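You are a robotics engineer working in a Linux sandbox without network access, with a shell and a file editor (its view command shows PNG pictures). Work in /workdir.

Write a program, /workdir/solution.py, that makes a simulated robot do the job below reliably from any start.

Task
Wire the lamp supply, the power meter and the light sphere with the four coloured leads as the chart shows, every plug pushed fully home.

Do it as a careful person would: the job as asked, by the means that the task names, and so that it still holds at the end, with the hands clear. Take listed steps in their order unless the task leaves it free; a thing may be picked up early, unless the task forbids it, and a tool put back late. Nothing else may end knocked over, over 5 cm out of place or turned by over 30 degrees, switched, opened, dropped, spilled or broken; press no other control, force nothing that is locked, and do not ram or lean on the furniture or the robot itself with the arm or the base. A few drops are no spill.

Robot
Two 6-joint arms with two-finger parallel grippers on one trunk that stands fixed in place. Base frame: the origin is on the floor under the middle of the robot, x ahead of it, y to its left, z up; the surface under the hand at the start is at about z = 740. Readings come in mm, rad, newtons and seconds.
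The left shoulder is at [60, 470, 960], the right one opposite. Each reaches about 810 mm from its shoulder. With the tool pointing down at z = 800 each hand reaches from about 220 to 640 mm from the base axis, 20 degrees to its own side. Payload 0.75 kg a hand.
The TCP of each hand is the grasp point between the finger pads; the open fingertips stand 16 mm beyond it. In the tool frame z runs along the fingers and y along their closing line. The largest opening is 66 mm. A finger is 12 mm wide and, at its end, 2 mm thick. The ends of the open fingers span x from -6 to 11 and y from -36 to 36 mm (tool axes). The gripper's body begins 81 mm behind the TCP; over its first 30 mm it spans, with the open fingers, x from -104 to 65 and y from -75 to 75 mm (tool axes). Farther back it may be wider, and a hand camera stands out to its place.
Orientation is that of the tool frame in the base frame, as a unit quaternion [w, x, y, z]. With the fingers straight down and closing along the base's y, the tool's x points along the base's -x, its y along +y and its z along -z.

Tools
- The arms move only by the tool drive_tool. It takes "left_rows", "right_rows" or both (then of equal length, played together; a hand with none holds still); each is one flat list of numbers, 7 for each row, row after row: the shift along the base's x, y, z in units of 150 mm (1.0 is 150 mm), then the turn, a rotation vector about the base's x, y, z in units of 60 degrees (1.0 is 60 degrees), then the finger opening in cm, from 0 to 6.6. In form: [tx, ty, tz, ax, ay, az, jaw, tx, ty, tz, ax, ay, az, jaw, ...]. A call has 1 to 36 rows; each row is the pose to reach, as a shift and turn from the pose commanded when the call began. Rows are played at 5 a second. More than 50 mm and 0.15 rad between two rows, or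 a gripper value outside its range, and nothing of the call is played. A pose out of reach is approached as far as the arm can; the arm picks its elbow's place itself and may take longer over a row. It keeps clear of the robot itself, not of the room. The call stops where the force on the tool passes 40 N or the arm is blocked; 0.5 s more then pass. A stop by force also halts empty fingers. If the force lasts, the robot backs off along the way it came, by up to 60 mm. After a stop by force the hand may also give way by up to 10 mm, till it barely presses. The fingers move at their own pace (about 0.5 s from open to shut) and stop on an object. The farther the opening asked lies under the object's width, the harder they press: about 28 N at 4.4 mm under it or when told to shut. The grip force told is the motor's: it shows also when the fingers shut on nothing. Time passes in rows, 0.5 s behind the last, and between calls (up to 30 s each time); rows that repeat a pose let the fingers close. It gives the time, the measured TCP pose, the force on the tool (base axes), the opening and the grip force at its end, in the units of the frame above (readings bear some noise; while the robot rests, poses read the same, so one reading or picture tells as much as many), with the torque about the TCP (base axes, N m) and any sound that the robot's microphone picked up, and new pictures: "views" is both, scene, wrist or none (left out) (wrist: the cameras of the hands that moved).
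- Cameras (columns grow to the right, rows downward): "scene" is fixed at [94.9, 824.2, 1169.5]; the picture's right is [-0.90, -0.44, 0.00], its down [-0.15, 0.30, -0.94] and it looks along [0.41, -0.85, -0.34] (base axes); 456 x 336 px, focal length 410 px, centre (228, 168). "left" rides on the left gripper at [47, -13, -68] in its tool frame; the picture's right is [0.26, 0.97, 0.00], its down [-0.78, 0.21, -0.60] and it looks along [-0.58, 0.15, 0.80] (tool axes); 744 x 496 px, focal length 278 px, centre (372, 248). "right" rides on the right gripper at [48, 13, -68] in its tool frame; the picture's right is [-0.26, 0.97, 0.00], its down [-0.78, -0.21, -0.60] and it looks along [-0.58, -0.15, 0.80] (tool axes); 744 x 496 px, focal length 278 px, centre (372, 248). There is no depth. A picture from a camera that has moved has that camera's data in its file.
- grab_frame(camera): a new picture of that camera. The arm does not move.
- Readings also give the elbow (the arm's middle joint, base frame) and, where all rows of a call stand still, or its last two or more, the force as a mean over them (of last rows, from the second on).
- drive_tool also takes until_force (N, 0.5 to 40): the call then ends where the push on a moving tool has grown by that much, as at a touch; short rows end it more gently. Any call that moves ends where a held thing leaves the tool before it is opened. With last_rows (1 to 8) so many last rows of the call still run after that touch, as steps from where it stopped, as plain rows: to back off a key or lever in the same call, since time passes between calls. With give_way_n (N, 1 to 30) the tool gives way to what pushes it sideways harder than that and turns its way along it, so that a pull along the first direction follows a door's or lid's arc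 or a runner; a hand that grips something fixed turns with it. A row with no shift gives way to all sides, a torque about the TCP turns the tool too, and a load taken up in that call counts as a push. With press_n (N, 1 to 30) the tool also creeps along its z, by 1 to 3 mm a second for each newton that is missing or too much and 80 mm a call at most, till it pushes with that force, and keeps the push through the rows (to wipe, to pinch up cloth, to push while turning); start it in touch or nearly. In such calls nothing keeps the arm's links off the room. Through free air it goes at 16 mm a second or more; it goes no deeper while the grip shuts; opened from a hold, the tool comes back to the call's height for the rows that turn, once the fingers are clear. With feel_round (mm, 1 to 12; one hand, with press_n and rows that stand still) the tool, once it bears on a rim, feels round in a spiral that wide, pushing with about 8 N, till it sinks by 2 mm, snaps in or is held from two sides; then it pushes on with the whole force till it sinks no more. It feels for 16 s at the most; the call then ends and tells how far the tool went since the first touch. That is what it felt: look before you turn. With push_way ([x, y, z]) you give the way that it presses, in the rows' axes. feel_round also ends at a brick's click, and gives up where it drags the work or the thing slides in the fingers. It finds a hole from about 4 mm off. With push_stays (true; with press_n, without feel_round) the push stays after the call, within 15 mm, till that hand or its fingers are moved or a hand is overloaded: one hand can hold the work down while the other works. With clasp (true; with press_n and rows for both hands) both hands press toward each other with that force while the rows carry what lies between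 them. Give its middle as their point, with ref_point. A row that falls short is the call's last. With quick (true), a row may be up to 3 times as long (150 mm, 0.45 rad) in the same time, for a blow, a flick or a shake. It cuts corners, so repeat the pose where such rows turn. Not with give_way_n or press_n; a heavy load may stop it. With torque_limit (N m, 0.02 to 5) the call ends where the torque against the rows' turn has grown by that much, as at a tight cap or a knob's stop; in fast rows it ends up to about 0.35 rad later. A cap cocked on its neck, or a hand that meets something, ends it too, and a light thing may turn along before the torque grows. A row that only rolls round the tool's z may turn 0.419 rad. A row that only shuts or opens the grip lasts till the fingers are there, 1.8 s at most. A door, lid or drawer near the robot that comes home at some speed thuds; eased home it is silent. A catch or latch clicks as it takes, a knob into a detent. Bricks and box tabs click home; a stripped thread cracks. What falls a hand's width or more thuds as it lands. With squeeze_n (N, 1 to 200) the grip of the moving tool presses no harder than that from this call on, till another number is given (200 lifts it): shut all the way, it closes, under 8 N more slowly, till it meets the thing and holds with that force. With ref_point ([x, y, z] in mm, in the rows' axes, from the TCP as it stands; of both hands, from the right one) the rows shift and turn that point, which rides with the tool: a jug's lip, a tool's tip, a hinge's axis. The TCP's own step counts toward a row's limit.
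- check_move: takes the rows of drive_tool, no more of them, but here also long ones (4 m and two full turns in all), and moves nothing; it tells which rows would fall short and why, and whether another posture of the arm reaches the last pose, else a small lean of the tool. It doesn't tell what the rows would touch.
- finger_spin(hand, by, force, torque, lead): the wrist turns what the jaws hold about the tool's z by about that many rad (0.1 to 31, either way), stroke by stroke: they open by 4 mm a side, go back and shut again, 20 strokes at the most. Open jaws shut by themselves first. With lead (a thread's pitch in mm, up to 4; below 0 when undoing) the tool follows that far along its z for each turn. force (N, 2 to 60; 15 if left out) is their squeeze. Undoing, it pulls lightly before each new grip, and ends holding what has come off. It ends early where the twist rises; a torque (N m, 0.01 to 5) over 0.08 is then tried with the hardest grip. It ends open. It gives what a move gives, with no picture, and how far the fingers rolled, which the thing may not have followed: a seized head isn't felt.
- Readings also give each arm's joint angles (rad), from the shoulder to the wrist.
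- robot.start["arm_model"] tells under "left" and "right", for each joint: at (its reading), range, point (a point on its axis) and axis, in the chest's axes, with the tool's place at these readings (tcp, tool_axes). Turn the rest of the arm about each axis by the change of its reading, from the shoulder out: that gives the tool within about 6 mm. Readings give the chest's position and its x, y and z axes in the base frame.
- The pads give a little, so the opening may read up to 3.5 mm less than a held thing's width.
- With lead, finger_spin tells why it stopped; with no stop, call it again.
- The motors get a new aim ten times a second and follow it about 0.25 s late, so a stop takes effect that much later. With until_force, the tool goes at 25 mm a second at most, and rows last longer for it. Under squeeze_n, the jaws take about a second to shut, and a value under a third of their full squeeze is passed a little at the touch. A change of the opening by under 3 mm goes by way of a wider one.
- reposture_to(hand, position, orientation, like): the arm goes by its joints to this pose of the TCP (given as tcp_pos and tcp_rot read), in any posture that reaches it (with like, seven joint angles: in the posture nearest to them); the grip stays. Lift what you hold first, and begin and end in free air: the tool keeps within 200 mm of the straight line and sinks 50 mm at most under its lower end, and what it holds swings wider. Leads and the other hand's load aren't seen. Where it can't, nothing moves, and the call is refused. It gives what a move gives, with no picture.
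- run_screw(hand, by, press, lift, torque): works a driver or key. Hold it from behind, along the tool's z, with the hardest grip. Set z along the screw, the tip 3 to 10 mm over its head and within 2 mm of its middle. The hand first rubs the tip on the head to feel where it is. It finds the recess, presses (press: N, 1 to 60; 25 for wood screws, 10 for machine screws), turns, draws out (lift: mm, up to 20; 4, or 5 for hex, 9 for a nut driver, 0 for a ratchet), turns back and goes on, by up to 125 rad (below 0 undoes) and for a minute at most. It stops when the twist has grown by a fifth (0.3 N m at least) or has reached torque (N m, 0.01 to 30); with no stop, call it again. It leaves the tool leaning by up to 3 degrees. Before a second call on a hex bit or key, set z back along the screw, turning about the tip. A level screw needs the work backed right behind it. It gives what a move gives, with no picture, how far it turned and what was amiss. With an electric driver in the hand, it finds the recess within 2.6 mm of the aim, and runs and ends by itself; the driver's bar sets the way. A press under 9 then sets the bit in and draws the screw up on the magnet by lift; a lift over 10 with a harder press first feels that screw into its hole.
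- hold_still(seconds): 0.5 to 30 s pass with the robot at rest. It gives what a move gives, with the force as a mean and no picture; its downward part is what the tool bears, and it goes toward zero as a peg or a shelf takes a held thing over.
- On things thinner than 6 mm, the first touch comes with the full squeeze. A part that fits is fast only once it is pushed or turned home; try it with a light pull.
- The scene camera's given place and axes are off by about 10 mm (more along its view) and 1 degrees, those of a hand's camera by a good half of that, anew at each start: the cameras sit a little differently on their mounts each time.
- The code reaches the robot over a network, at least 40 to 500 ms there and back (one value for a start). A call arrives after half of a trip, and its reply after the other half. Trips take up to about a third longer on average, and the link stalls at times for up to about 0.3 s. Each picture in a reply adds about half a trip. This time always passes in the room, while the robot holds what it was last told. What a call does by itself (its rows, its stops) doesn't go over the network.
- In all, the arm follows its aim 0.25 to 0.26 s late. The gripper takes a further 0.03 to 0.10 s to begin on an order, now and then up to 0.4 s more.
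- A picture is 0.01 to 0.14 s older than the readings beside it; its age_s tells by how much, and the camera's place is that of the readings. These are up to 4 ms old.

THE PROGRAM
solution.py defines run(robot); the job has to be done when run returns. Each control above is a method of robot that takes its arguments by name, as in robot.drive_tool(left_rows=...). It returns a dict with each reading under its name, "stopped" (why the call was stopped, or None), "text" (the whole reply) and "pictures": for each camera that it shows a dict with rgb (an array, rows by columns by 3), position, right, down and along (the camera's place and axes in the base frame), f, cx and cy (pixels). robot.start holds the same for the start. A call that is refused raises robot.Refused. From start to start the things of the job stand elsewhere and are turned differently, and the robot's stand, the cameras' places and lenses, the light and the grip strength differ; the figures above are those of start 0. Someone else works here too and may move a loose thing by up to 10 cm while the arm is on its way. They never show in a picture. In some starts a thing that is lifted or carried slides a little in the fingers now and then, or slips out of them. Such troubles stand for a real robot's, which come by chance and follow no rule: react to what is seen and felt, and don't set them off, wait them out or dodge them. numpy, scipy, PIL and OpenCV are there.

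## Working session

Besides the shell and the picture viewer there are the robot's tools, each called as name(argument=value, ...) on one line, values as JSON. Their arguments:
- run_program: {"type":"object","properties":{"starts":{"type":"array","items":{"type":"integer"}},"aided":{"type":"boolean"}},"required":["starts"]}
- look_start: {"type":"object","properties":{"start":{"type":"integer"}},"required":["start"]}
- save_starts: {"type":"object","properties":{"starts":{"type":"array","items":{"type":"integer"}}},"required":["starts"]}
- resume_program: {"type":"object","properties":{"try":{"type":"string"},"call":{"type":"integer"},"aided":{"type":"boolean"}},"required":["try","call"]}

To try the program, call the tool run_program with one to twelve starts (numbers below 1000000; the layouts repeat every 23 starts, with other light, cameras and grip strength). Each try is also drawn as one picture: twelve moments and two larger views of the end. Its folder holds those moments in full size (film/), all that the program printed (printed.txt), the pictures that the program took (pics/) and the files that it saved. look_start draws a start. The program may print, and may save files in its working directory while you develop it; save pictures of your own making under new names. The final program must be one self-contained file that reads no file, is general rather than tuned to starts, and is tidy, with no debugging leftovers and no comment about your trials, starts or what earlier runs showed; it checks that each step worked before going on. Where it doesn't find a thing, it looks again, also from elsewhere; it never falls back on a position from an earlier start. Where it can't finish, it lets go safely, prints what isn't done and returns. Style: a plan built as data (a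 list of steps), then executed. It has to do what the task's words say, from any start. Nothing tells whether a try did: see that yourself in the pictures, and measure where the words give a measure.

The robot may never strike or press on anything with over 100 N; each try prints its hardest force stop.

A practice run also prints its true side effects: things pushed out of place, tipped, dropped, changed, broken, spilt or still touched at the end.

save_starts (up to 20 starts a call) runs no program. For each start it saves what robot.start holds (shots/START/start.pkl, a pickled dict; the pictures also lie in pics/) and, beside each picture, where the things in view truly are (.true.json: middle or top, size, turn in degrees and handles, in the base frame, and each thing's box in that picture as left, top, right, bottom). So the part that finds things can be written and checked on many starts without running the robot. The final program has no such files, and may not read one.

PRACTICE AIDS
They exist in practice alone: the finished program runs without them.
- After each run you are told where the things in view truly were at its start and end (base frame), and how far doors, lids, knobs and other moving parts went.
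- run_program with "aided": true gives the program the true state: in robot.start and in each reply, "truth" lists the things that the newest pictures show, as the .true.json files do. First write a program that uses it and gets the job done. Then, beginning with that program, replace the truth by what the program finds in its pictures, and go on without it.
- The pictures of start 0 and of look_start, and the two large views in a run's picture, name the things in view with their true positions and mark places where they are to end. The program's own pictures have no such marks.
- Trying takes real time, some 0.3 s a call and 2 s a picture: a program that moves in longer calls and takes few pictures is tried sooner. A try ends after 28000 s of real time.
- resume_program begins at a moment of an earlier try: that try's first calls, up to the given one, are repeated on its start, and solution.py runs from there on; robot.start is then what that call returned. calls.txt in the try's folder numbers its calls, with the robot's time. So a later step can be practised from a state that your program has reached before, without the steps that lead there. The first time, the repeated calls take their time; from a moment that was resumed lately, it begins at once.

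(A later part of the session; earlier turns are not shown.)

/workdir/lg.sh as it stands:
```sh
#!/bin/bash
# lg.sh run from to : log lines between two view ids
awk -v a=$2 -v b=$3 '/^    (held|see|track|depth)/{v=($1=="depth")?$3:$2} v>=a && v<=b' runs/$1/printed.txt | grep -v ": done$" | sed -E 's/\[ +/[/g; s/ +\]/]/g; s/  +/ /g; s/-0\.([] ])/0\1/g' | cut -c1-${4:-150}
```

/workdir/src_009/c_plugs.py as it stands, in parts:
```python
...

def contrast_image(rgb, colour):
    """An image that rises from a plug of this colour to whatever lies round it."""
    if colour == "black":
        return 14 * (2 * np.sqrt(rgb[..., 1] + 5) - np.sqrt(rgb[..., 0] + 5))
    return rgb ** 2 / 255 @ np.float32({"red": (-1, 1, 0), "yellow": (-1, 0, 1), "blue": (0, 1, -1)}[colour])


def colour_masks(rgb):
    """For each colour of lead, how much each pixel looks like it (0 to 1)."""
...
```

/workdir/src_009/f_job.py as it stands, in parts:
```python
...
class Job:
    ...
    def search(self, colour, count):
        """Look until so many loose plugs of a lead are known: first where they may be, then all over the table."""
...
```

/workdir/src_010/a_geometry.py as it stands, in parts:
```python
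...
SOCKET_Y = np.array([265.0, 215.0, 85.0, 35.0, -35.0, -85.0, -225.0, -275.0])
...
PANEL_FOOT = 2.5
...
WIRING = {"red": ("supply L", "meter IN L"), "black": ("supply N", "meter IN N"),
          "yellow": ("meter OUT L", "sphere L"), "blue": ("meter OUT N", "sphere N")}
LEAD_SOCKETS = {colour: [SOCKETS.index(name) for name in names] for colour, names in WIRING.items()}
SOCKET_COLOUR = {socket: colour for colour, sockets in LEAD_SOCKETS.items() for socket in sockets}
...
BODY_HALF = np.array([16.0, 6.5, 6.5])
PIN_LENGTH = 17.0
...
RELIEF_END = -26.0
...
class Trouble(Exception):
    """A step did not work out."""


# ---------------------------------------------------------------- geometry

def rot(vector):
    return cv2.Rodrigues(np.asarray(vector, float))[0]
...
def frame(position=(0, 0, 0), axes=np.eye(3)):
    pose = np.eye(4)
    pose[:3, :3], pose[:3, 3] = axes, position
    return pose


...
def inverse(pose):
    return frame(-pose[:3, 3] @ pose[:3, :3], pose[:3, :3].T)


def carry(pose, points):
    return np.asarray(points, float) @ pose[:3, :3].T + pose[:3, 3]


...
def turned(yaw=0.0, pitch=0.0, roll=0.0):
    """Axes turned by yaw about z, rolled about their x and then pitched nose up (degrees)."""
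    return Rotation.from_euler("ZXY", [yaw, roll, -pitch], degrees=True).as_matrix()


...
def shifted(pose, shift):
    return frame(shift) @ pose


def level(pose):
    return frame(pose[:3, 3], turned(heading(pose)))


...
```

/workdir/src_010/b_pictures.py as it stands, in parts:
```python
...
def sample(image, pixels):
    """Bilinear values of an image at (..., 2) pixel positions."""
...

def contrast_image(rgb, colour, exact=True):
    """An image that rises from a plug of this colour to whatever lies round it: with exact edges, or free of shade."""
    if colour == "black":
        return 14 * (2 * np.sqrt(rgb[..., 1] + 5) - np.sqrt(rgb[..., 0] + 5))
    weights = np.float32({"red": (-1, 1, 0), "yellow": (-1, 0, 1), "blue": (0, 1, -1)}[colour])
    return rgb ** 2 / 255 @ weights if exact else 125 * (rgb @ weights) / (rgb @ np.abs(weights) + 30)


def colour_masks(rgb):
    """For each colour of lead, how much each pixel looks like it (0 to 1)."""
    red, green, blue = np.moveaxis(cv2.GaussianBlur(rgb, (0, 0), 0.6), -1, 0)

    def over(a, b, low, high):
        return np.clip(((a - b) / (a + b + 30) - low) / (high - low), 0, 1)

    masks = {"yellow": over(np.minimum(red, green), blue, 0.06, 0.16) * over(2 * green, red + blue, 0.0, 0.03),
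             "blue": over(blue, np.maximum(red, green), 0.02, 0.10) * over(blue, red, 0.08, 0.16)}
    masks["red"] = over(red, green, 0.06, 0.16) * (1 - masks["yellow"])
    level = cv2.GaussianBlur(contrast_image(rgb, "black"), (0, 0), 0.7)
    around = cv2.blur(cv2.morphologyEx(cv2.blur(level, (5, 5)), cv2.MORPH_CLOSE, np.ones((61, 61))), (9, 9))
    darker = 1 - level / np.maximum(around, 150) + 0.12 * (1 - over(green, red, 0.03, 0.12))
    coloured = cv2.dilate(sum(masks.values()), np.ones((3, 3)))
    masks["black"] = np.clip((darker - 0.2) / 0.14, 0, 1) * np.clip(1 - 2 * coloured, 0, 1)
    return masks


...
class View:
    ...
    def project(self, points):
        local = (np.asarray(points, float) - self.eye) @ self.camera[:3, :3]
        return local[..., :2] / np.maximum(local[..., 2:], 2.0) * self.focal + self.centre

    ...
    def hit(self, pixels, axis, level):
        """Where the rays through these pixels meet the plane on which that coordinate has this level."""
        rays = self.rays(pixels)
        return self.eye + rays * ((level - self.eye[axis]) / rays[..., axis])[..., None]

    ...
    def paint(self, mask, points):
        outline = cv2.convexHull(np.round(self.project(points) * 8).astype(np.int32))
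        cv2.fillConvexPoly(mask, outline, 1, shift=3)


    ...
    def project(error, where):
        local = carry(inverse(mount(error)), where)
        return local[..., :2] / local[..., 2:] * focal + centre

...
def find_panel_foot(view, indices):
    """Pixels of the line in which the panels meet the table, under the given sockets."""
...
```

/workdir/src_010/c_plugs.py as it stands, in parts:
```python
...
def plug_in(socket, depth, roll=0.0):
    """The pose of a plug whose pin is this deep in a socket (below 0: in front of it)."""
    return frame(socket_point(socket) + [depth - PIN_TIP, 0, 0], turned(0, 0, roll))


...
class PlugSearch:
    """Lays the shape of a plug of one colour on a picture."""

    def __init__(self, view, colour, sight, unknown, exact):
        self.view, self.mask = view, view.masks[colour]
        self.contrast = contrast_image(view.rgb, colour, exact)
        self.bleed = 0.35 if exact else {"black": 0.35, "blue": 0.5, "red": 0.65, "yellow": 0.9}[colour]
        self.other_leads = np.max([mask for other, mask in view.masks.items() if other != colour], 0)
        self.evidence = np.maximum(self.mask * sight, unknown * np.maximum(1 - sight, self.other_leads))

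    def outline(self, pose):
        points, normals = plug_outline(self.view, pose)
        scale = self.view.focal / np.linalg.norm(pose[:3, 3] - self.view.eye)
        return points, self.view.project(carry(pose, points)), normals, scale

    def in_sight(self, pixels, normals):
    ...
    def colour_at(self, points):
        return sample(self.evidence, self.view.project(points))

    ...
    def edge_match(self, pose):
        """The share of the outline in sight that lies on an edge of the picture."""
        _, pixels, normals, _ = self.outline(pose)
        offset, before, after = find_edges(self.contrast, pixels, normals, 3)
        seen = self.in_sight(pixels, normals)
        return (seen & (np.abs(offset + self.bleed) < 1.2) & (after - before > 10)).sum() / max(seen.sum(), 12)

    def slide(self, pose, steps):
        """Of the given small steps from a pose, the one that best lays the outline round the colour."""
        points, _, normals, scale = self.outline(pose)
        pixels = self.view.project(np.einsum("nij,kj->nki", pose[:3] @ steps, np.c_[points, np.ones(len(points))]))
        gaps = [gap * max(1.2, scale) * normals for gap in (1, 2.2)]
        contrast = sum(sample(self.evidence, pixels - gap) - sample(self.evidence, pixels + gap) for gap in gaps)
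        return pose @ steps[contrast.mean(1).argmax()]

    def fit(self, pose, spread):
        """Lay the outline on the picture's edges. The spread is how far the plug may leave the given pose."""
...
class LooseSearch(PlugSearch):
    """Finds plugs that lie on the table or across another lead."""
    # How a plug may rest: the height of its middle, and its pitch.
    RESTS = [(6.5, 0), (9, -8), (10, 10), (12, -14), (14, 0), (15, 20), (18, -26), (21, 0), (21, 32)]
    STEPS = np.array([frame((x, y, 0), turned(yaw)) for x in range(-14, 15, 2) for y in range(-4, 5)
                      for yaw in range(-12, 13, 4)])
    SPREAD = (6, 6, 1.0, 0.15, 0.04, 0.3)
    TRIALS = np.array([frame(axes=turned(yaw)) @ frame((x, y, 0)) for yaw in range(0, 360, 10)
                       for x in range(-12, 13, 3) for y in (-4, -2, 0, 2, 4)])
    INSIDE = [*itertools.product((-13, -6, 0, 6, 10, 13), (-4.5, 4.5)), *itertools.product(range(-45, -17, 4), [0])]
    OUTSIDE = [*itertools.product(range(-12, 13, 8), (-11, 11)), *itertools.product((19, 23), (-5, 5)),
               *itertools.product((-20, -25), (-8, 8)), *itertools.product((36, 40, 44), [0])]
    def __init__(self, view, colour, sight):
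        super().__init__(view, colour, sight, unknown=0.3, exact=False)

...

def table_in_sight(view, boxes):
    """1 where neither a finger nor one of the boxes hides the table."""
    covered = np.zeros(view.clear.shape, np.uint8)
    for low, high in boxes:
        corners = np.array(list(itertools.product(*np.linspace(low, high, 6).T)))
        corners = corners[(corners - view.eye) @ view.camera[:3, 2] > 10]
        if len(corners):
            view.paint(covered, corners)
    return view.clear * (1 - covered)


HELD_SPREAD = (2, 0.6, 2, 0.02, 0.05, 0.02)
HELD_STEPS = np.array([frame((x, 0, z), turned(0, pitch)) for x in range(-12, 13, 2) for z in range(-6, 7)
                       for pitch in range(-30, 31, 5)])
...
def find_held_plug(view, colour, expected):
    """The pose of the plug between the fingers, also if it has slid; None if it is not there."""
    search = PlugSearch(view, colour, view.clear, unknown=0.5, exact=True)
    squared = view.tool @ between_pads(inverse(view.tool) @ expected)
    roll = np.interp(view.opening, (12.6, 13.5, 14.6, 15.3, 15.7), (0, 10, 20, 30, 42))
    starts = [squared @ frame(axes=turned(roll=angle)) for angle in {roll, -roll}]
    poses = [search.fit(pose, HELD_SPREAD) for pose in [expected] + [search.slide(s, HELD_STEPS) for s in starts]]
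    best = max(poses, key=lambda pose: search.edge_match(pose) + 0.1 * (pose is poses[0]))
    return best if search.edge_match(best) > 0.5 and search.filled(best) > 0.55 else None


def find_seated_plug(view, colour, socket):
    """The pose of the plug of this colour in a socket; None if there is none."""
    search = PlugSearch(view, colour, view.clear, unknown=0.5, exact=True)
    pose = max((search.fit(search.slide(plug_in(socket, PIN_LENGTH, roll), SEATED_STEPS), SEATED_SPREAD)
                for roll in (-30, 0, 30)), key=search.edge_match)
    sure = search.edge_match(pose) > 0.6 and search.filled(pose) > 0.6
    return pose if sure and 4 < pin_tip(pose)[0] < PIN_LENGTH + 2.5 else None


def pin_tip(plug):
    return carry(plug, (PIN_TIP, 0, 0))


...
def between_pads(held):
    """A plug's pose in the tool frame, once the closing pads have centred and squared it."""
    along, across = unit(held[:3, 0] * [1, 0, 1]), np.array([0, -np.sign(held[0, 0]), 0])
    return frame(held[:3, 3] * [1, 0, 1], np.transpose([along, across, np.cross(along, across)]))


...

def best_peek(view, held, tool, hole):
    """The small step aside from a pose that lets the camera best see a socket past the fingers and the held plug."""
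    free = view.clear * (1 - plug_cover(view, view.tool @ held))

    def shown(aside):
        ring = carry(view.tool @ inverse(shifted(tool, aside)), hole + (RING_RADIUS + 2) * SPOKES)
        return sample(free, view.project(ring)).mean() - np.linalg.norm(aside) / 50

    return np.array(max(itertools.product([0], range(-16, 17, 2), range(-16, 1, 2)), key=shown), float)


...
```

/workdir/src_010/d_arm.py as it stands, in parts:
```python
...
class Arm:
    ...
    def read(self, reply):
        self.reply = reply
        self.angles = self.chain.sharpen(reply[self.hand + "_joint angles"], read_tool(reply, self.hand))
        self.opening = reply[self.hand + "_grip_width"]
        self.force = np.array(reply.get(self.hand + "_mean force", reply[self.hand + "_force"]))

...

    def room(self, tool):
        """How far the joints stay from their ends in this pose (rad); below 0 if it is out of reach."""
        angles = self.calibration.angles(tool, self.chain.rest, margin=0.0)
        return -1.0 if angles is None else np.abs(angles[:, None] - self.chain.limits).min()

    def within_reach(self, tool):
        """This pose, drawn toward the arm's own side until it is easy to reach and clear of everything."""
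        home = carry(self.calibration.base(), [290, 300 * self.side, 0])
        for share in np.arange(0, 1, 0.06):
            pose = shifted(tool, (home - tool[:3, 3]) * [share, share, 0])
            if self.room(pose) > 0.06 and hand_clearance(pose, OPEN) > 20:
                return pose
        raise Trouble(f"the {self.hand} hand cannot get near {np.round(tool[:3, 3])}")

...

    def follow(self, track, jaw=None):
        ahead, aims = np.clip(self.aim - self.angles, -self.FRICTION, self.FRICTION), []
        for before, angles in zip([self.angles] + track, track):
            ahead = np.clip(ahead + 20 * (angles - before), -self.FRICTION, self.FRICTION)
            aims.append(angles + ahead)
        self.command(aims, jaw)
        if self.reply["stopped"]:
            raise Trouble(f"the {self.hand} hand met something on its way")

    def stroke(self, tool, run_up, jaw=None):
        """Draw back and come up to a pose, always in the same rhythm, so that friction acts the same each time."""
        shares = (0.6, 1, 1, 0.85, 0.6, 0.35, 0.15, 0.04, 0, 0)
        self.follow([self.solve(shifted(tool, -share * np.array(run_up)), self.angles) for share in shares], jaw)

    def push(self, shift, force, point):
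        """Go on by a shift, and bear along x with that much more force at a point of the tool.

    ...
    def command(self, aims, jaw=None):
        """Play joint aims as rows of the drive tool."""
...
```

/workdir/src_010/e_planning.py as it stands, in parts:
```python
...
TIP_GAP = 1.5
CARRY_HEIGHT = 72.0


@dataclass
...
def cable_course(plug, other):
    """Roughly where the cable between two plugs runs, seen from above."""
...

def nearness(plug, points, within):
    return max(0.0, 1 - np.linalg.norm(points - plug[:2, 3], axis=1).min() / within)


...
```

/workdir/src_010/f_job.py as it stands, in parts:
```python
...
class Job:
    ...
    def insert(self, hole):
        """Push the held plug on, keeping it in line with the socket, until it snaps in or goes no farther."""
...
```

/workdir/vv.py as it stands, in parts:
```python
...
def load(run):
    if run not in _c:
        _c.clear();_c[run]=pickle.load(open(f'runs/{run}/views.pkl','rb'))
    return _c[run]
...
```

```bash
cd /workdir && ./lg.sh 010_start65 54 58 130 | head -40; python3 - <<'E'
import pickle
from lib import *
np.set_printoptions(precision=0,suppress=True,linewidth=200)
for m in pickle.load(open('runs/010_start65/moves.pkl','rb')):
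    if 138<=m['call']<=150: print(m['call'],m['hand'],m['tag'],m['tool'][:3,3],m['tool'][:3,2]*100,m['opening'],m['force'])
E
python3 vv.py 010_start65 3 0.7 55 57 58
```

```text
 track 54 (-112,79,6.8 y-66 u-2 r1)
 down err [-0.1 0.5 1.1] tips 6.4 F [-2. -2.5 4.6]
 track 55 (-112,80,7.1 y-66 u-2 r-3)
 down err [2. -2.3 0.4] tips 2.9 F [-4.2 -6. 6.5]
 track 56 (-111,79,7.4 y-70 u-2 r0)
 down err [2.4 -1.9 1.3] tips 2.4 F [-4.7 -8.4 7.6]
 track 57 (-112,78,7.3 y-71 u-3 r-1)
 GRIP 12.1 31.2
 LAY (-140,-100,6.5 y0 u-0 r0) call 139
 !call 140 stopped in row 8 (right hand): the force on the tool passed its limit at 43 N (t 
connect sphere N: the right hand met something on its way
 LAY (-140,-100,6.5 y0 u-0 r0) call 140
 !call 141 stopped in row 4 (right hand): the force on the tool passed its limit at 47 N (t 
letting go: the right hand met something on its way
 !call 143 stopped in row 11 (right hand): the arm was blocked; the commanded pose is now t 
connect sphere N: the right hand met something on its way
 !call 144 stopped in row 3 (right hand): the force on the tool passed its limit at 40 N (t 
connect sphere N: the right hand met something on its way
 TAKE 4 yellow (-118,-215,7.6 y-27 u2 r7) right tilt 23 roll 0 yaw 0.0 cost 0.2 call 144
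 !call 145 stopped in row 3 (right hand): the force on the tool passed its limit at 43 N (t 
connect meter OUT L: the right hand met something on its way
 TAKE 4 yellow (-118,-215,7.6 y-27 u2 r7) right tilt 23 roll 0 yaw 0.0 cost 0.2 call 145
 !call 146 stopped in row 3 (right hand): the force on the tool passed its limit at 48 N (t 
connect meter OUT L: the right hand met something on its way
 TAKE 4 yellow (-118,-215,7.6 y-27 u2 r7) right tilt 23 roll 0 yaw 0.0 cost 0.2 call 146
 !call 147 stopped in row 3 (right hand): the force on the tool passed its limit at 46 N (t 
connect meter OUT L: the right hand met something on its way
 !call 148 {'heard': 'pop'}
 see 58 look_ black(-72,243,6.8 y49 u3 r3) yellow(-119,-213,7.5 y-23 u7 r1) blue(-153,98,7.8 y-105 u-1 r-6)(-123,65,6.8 y-85 u0 r6
 TAKE 5 blue (-153,98,7.8 y-105 u-1 r-6) left tilt 23 roll 0 yaw 0 cost 0.0 call 149
138 right take [-108.   73.   22.] [ 26.  31. -92.] 12.5 [-1. -4.  7.]
139 right take [-117.   85.   47.] [ 25.  28. -93.] 12.1 [ 0. -0. -7.]
140 right carry_to [-101.   29.   87.] [ 19.  38. -91.] 12.3 [ 6.  8. -6.]
141 right carry_to [-100.   26.   86.] [ 17.  41. -89.] 12.4 [ 7.  8. -6.]
142 right open_hands [-101.   25.   85.] [ 17.  41. -90.] 25.8 [ 5.  6. -5.]
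143 right travel [-103.   15.  108.] [ 17.  -6. -98.] 66.0 [ 16.  16. -11.]
144 right travel [-102.   15.  108.] [ 17.  -6. -98.] 66.0 [ 8.  7. -7.]
145 right travel [-106.   17.   89.] [ 19.  -3. -98.] 42.3 [ 1.  1. -6.]
146 right travel [-108.   14.   88.] [ 22.  -1. -97.] 47.0 [ 3.  3. -6.]
147 right travel [-109.   16.   88.] [ 25.   1. -97.] 42.0 [ 3.  3. -5.]
148 right travel [-188.   72.  152.] [ 16.  -3. -99.] 65.6 [ -8. -14.  -2.]
150 right park [-271. -352.  263.] [ 16.  -1. -99.] 65.6 [5. 3. 1.]
```

View /workdir/tmp/m.png

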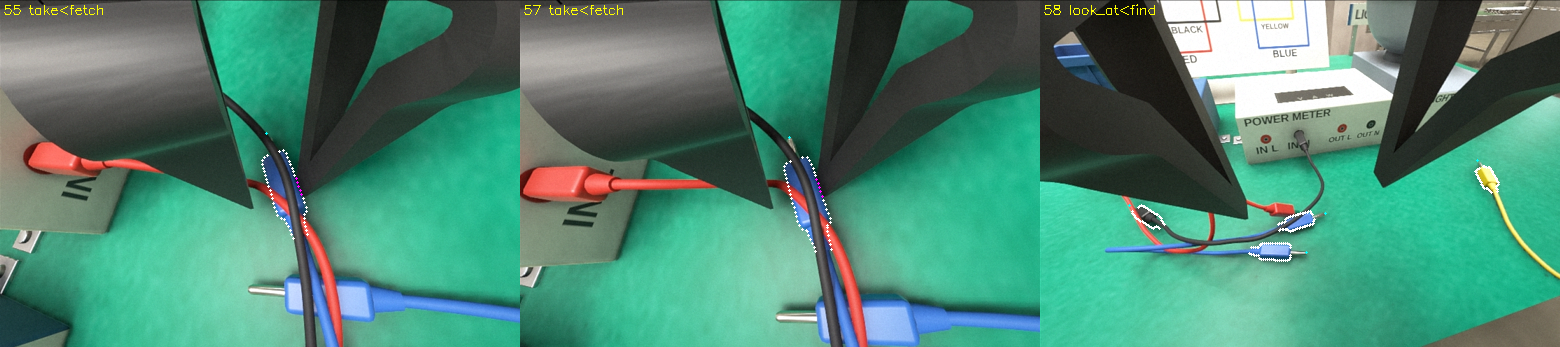

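```bash
cd /workdir && cat > ed.py <<'E'
def sub(path, old, new, count=1):
    path='/workdir/'+path
    s=open(path).read()
    assert s.count(old)>=1 and (count==0 or s.count(old)==count), (path, s.count(old), old[:60])
    open(path,'w').write(s.replace(old,new))
def between(path, start, end, new):
    "replace from start (inclusive) to end (exclusive; None = end of file)"
    path='/workdir/'+path
    s=open(path).read()
    assert s.count(start)==1, (path, s.count(start), start)
    a=s.index(start); b=len(s) if end is None else s.index(end,a+len(start))
    open(path,'w').write(s[:a]+new+s[b:])
E
cat > /tmp/e1.py <<'E'
import sys; sys.path.insert(0,'/workdir')
from ed import *
# ---- pictures
between('src/b_pictures.py','def contrast_image','def colour_masks','''def contrast_image(rgb, colour):
    """An image that rises from a plug of this colour to whatever lies round it."""
    if colour == "black":
        return 14 * (2 * np.sqrt(rgb[..., 1] + 5) - np.sqrt(rgb[..., 0] + 5))
    return rgb ** 2 / 255 @ np.float32({"red": (-1, 1, 0), "yellow": (-1, 0, 1), "blue": (0, 1, -1)}[colour])


''')
# ---- plugs
between('src/c_plugs.py','    """Lays the shape of a plug of one colour on a picture."""','        self.other_leads','''    """Lays the shape of a plug of one colour on a picture."""
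    BLEED = 0.35

    def __init__(self, view, colour, sight, unknown=0.5):
        self.view, self.mask = view, view.masks[colour]
        self.contrast = contrast_image(view.rgb, colour)
''')
sub('src/c_plugs.py','self.bleed','self.BLEED',0)
sub('src/c_plugs.py','super().__init__(view, colour, sight, unknown=0.3, exact=False)','super().__init__(view, colour, sight, unknown=0.3)')
sub('src/c_plugs.py','PlugSearch(view, colour, view.clear, unknown=0.5, exact=True)','PlugSearch(view, colour, view.clear)',2)
sub('src/c_plugs.py','''    """Finds plugs that lie on the table or across another lead."""
''','''    """Finds plugs that lie on the table or across another lead."""
    BLEED = 0.45
''')
sub('src/c_plugs.py','''

def table_in_sight''','''
    def trace_cable(self, plug):
        """[(crowding, pose)] at every 8 mm of the cable behind a plug, each pose as that of a plug lying there."""
        pose = shifted(level(plug), (0, 0, BODY_HALF[2] - 1.5 - plug[2, 3])) @ frame((RELIEF_END, 0, 0))
        ahead = list(itertools.product(range(-16, 0, 2), (-1.5, 0, 1.5), [-1]))
        beside = list(itertools.product(range(-10, 11, 2), (-15, -12, -9, -6, 6, 9, 12, 15), [-1]))
        spots = []
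        for _ in range(14):
            turn = max(range(-24, 25, 3), key=lambda yaw: self.colour_at(carry(pose, ahead @ turned(yaw).T)).mean()
                       - abs(yaw) / 500)
            pose = pose @ frame(axes=turned(turn)) @ frame((-8, 0, 0))
            cable = sample(self.mask, self.view.project(carry(pose, [(x, 0, -1) for x in range(-8, 9, 2)]))).mean()
            crowd = sample(np.maximum(self.mask, self.other_leads), self.view.project(carry(pose, beside))).mean()
            spots.append((1 - cable + 4 * crowd, pose))
        return spots


def table_in_sight''')
between('src/c_plugs.py','    squared = view.tool @ between_pads','    return best if search','''    squared = view.tool @ between_pads(inverse(view.tool) @ expected)
    poses = [search.fit(pose, HELD_SPREAD) for pose in (expected, search.slide(squared, HELD_STEPS))]
    best = max(poses, key=lambda pose: search.edge_match(pose) + 0.1 * (pose is poses[0]))
''')
sub('src/c_plugs.py','''    return pose if sure and 4 < pin_tip(pose)[0] < PIN_LENGTH + 2.5 else None
''','''    panel = np.median(np.r_[0, view.hit(find_panel_foot(view, [socket]), 2, PANEL_FOOT)[:, 0]])
    return shifted(pose, (-0.75 * panel, 0, 0)) if sure and 4 < pin_tip(pose)[0] < PIN_LENGTH + 3.5 else None
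''')
sub('src/c_plugs.py','''def best_peek(''','''def solid_mask(view, colour, width):
    """1 where a colour shows at least this many pixels wide."""
    mask = (view.masks[colour] * view.clear > 0.45).astype(np.uint8)
    return cv2.morphologyEx(mask, cv2.MORPH_OPEN, np.ones((width, width)))


def leads_over(view, colour, plug):
    """For each other lead, the area (mm²) that each pixel shows of it over the front of a held plug."""
    zone = np.zeros(view.clear.shape, np.uint8)
    view.paint(zone, carry(plug, list(itertools.product((-8, 28), (-9, 9), (2, 18)))))
    area = (np.linalg.norm(plug[:3, 3] - view.eye) / view.focal) ** 2
    return np.array([solid_mask(view, other, 7) * zone * area for other in WIRING if other != colour])


def upper_lead(view, colours, point):
    """Of two leads that cross near a point, the one that the picture shows unbroken; None if that is not clear."""
    masks = [solid_mask(view, colour, 3) for colour in colours]
    meeting = np.min([cv2.dilate(mask, np.ones((11, 11))) for mask in masks], 0)
    _, zones, _, middles = cv2.connectedComponentsWithStats(cv2.dilate(meeting, np.ones((21, 21))))
    near = [k for k in range(1, len(middles)) if np.linalg.norm(view.hit(middles[k], 2, 0) - point) < 70]

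    def cuts(colour, mask):
        """Black is too like the shadows to be judged, so the other lead decides."""
        areas = [cv2.connectedComponentsWithStats(mask * (zones == k))[2][1:, cv2.CC_STAT_AREA] for k in near]
        return 0.5 if colour == "black" else any((pieces > 35).sum() > 1 for pieces in areas)

    first, second = map(cuts, colours, masks)
    return colours[int(first > second)] if near and first != second else None


def best_peek(''')
# ---- arm
between('src/d_arm.py','    def room(self, tool):','    def within_reach','''    def room(self, tool):
        """How far the joints stay from their ends, and the wrist from lying straight (rad); below 0 out of reach."""
        angles = self.calibration.angles(tool, self.chain.rest, margin=0.0)
        return -1.0 if angles is None else min(np.abs(angles[:, None] - self.chain.limits).min(), angles[4] - 0.15)

''')
between('src/d_arm.py','    def follow(self','    def stroke','''    def follow(self, track, jaw=None):
        """Go through joint angles. A hand that meets something goes back the way it came."""
        track = [self.angles] + track
        ahead, aims = np.clip(self.aim - self.angles, -self.FRICTION, self.FRICTION), []
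        for before, angles in zip(track, track[1:]):
            ahead = np.clip(ahead + 20 * (angles - before), -self.FRICTION, self.FRICTION)
            aims.append(angles + ahead)
        self.command(aims, jaw)
        stop = self.reply["stopped"]
        if stop and ("force" in stop or "blocked" in stop):
            self.command(track[np.linalg.norm(np.array(track) - self.angles, axis=1).argmin()::-1])
            raise Snag(f"the {self.hand} hand met something on its way")
        if stop:
            raise Trouble(f"the {self.hand} hand lost what it held")

''')
sub('src/a_geometry.py','''    """A step did not work out."""
''','''    """A step did not work out."""


class Snag(Trouble):
    """A hand, or the plug in it, is caught by something."""
''')
# ---- planning
between('src/e_planning.py','def nearness(',None,'''def gaps(points, others):
    """How far each of the points is from the nearest of the others."""
    return np.linalg.norm(np.reshape(points, (-1, 1, 2)) - others, axis=2).min(1)


def nearness(points, others, within):
    return max(0.0, 1 - gaps(points, others).min() / within)


def in_front_of(socket):
    return np.array([(x, SOCKET_Y[socket]) for x in range(-120, 0, 10)])


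def other_end(socket):
    return sum(LEAD_SOCKETS[SOCKET_COLOUR[socket]]) - socket


def dragged(plug, socket):
    """Where a loose plug comes to lie when the other end of its lead goes into a socket."""
    side = np.sign(plug[1, 3] - SOCKET_Y[socket])
    if abs(plug[1, 3] - SOCKET_Y[socket]) < TAUT:
        return plug
    return frame((min(plug[0, 3] - 15, -70), SOCKET_Y[socket] + side * TAUT, BODY_HALF[2]), turned(side * 65))


def best_order(lying, seated, layers):
    """The order of the sockets in which the leads get least in each other's way.

    lying is {socket: its loose plug}; of two ends, the one with the higher layer lies on top. An end that is lifted
    from under another lead winds round it, which leads that are bound for opposite sides are too short for.
    """
    def end(socket, done):
        if socket in done:
            return plug_in(socket, PIN_LENGTH)
        plug = lying.get(socket)
        pulled = plug is not None and other_end(socket) in done and other_end(socket) not in seated
        return dragged(plug, other_end(socket)) if pulled else plug

    @functools.cache
    def course(socket, done):
        plug, partner = end(socket, done), end(other_end(socket), done)
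        return plug[None, :2, 3] if partner is None else cable_course(plug, partner)

    def leg(socket, done):
        return course(socket, done & {socket, other_end(socket)})[:20]

    @functools.cache
    def step_cost(socket, done):
        own, partner = leg(socket, done), other_end(socket)
        cost = sum(3 * nearness(own[0], in_front_of(k), 45) for k in done)
        for other in (done | set(lying)) - {socket, partner}:
            moved = other in done and other not in seated
            on_top = 1 if moved else (1 + np.sign(layers[other] - layers[socket])) / 2
            crossing = min(1, 1.5 * nearness(own, leg(other, done), 25))
            cost += on_top * crossing * (6 if SOCKET_Y[other] * SOCKET_Y[socket] < 0 else 0.5)
            cost += (0.7 + 2.3 * on_top) * nearness(own[0], leg(other, done), 40)
        if partner in lying and partner not in done:
            span = (lying[partner][1, 3] - SOCKET_Y[socket]) * np.sign(socket - partner)
            cost += max(0, span - 220) / 60 + min(3, max(0, 70 - span) / 30)
        return cost

    @functools.cache
    def rest(done, last):
        options = []
        for socket in set(lying) - done:
            cost, order = rest(done | {socket}, socket)
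            detour = 0 if last is None else abs(SOCKET_Y[socket] - SOCKET_Y[last]) / 2000
            options.append((cost + step_cost(socket, done) + detour, [socket] + order))
        return min(options, default=(0, []))

    return rest(frozenset(seated), None)[1]


''')
sub('src/e_planning.py','CARRY_HEIGHT = 72.0\n','CARRY_HEIGHT = 72.0\nTAUT = 280.0\n')
E
python3 /tmp/e1.py && ./build.sh devhead.py && grep -h -i "stopped in" runs/0*/printed.txt | sed -E 's/.*hand\): //' | cut -c1-50 | sort | uniq -c | sort -rn | head -20; cat t_plug.py | head -40; python3 - <<'E'
import json,glob
f=glob.glob('/workdir/shots/3/pics/*scene.true.json')[0]
d=json.load(open(f))
for t in d if isinstance(d,list) else d['things']:
    if 'plug' not in t['name']: print(str(t)[:170])
E
```

```text
      9 the force on the tool passed its limit at 40 N (th
      2 the force on the tool passed its limit at 43 N (t 
      2 the force on the tool passed its limit at 41 N (th
      2 it sank and bears again, or is held from two sides
      1 the force on the tool passed its limit at 49 N (t 
      1 the force on the tool passed its limit at 48 N (t 
      1 the force on the tool passed its limit at 47 N (t 
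      1 the force on the tool passed its limit at 46 N (th
      1 the force on the tool passed its limit at 46 N (t 
      1 the force on the tool passed its limit at 45 N (th
      1 the force on the tool passed its limit at 42 N (th
      1 the force on the tool passed its limit at 40 N (t 
      1 the arm was blocked; the commanded pose is now the
      1 the arm was blocked; the commanded pose is now t 
from tset import *
import time
from multiprocessing import Pool
cv2.setNumThreads(1)
CS=sys.argv[1:] or list(WIRING)
def one(r):
    D=views(r);T=truth(D);E=[];bad=[];RR=[]
    for k,d in enumerate(D):
        v=mk(d);S=table_in_sight(v,CASES)
        for c in CS:
            F=LooseSearch(v,c,S).find_all()
            for q,p in F:
                x=min([x for cc,x in T if cc==c],key=lambda x:np.linalg.norm((p-x)[:3,3]));e=difference(x,p)*[1,1,1,57,57,57]
                if np.linalg.norm(e[:3])>10 or np.linalg.norm(e[4:])>15: bad.append(('F',c,q,draw(v,[p],1.3,v.project(p[:3,3]),(190,190),f'{r[-2:]}/{k} {c} {q:.2f}')))
                else:
                    E.append((c,d['tag'][:5]=='hover' and np.linalg.norm((p-v.tool)[:3,3])<60,np.r_[e,q*10]))
            for cc,x in T:
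                if cc==c and (sample(S,v.project(carry(x,np.r_[BODY,RELIEF]*1.2)))>.99).all() and unit(v.eye-x[:3,3])[2]>0.45 and abs(x[1,3]-v.eye[1])<380 and not any(np.linalg.norm((p-x)[:3,3])<10 for q,p in F): bad.append(('M',c,0,draw(v,[],1.3,v.project(x[:3,3]),(190,190),f'{r[-2:]}/{k} MISS {c}')))
    return E,bad
if __name__=='__main__':
    t0=time.time();R=Pool(2).map(one,RUNS);E=sum([r[0] for r in R],[]);B=sum([r[1] for r in R],[])
    for c in CS:
        for near in(False,True):
            A=np.array([e for cc,n,e in E if cc==c and n==near]);print(c,near,len(A),A.mean(0),A.std(0),np.percentile(A[:,6],[0,5]))
        print('   false',sorted(round(float(b[2]),2) for b in B if b[0]=='F' and b[1]==c),'miss',sum(b[0]=='M' and b[1]==c for b in B))
    sheet([b[3] for b in B if b[0]=='M' or b[2]>0.55][:24],8,'tmp/m2.png');print(time.time()-t0)
{'name': 'red lead', 'centre': [309.0, 56.0, 744.0], 'corners': [[384.0, 118.0, 746.0], [281.0, 107.0, 742.0], [275.0, 8.0, 745.0], [378.0, -12.0, 748.0]], 'top_z': 748.0
{'name': 'black lead', 'centre': [342.0, 267.0, 743.0], 'corners': [[435.0, 237.0, 746.0], [382.0, 356.0, 746.0], [296.0, 294.0, 742.0], [335.0, 212.0, 742.0]], 'top_z': 
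{'name': 'yellow lead', 'centre': [351.0, -269.0, 743.0], 'corners': [[430.0, -212.0, 746.0], [325.0, -217.0, 742.0], [320.0, -317.0, 742.0], [416.0, -342.0, 746.0]], 'to
{'name': 'blue lead', 'centre': [373.0, -37.0, 743.0], 'corners': [[456.0, -88.0, 746.0], [431.0, 40.0, 746.0], [335.0, 4.0, 742.0], [345.0, -83.0, 742.0]], 'top_z': 746.
```

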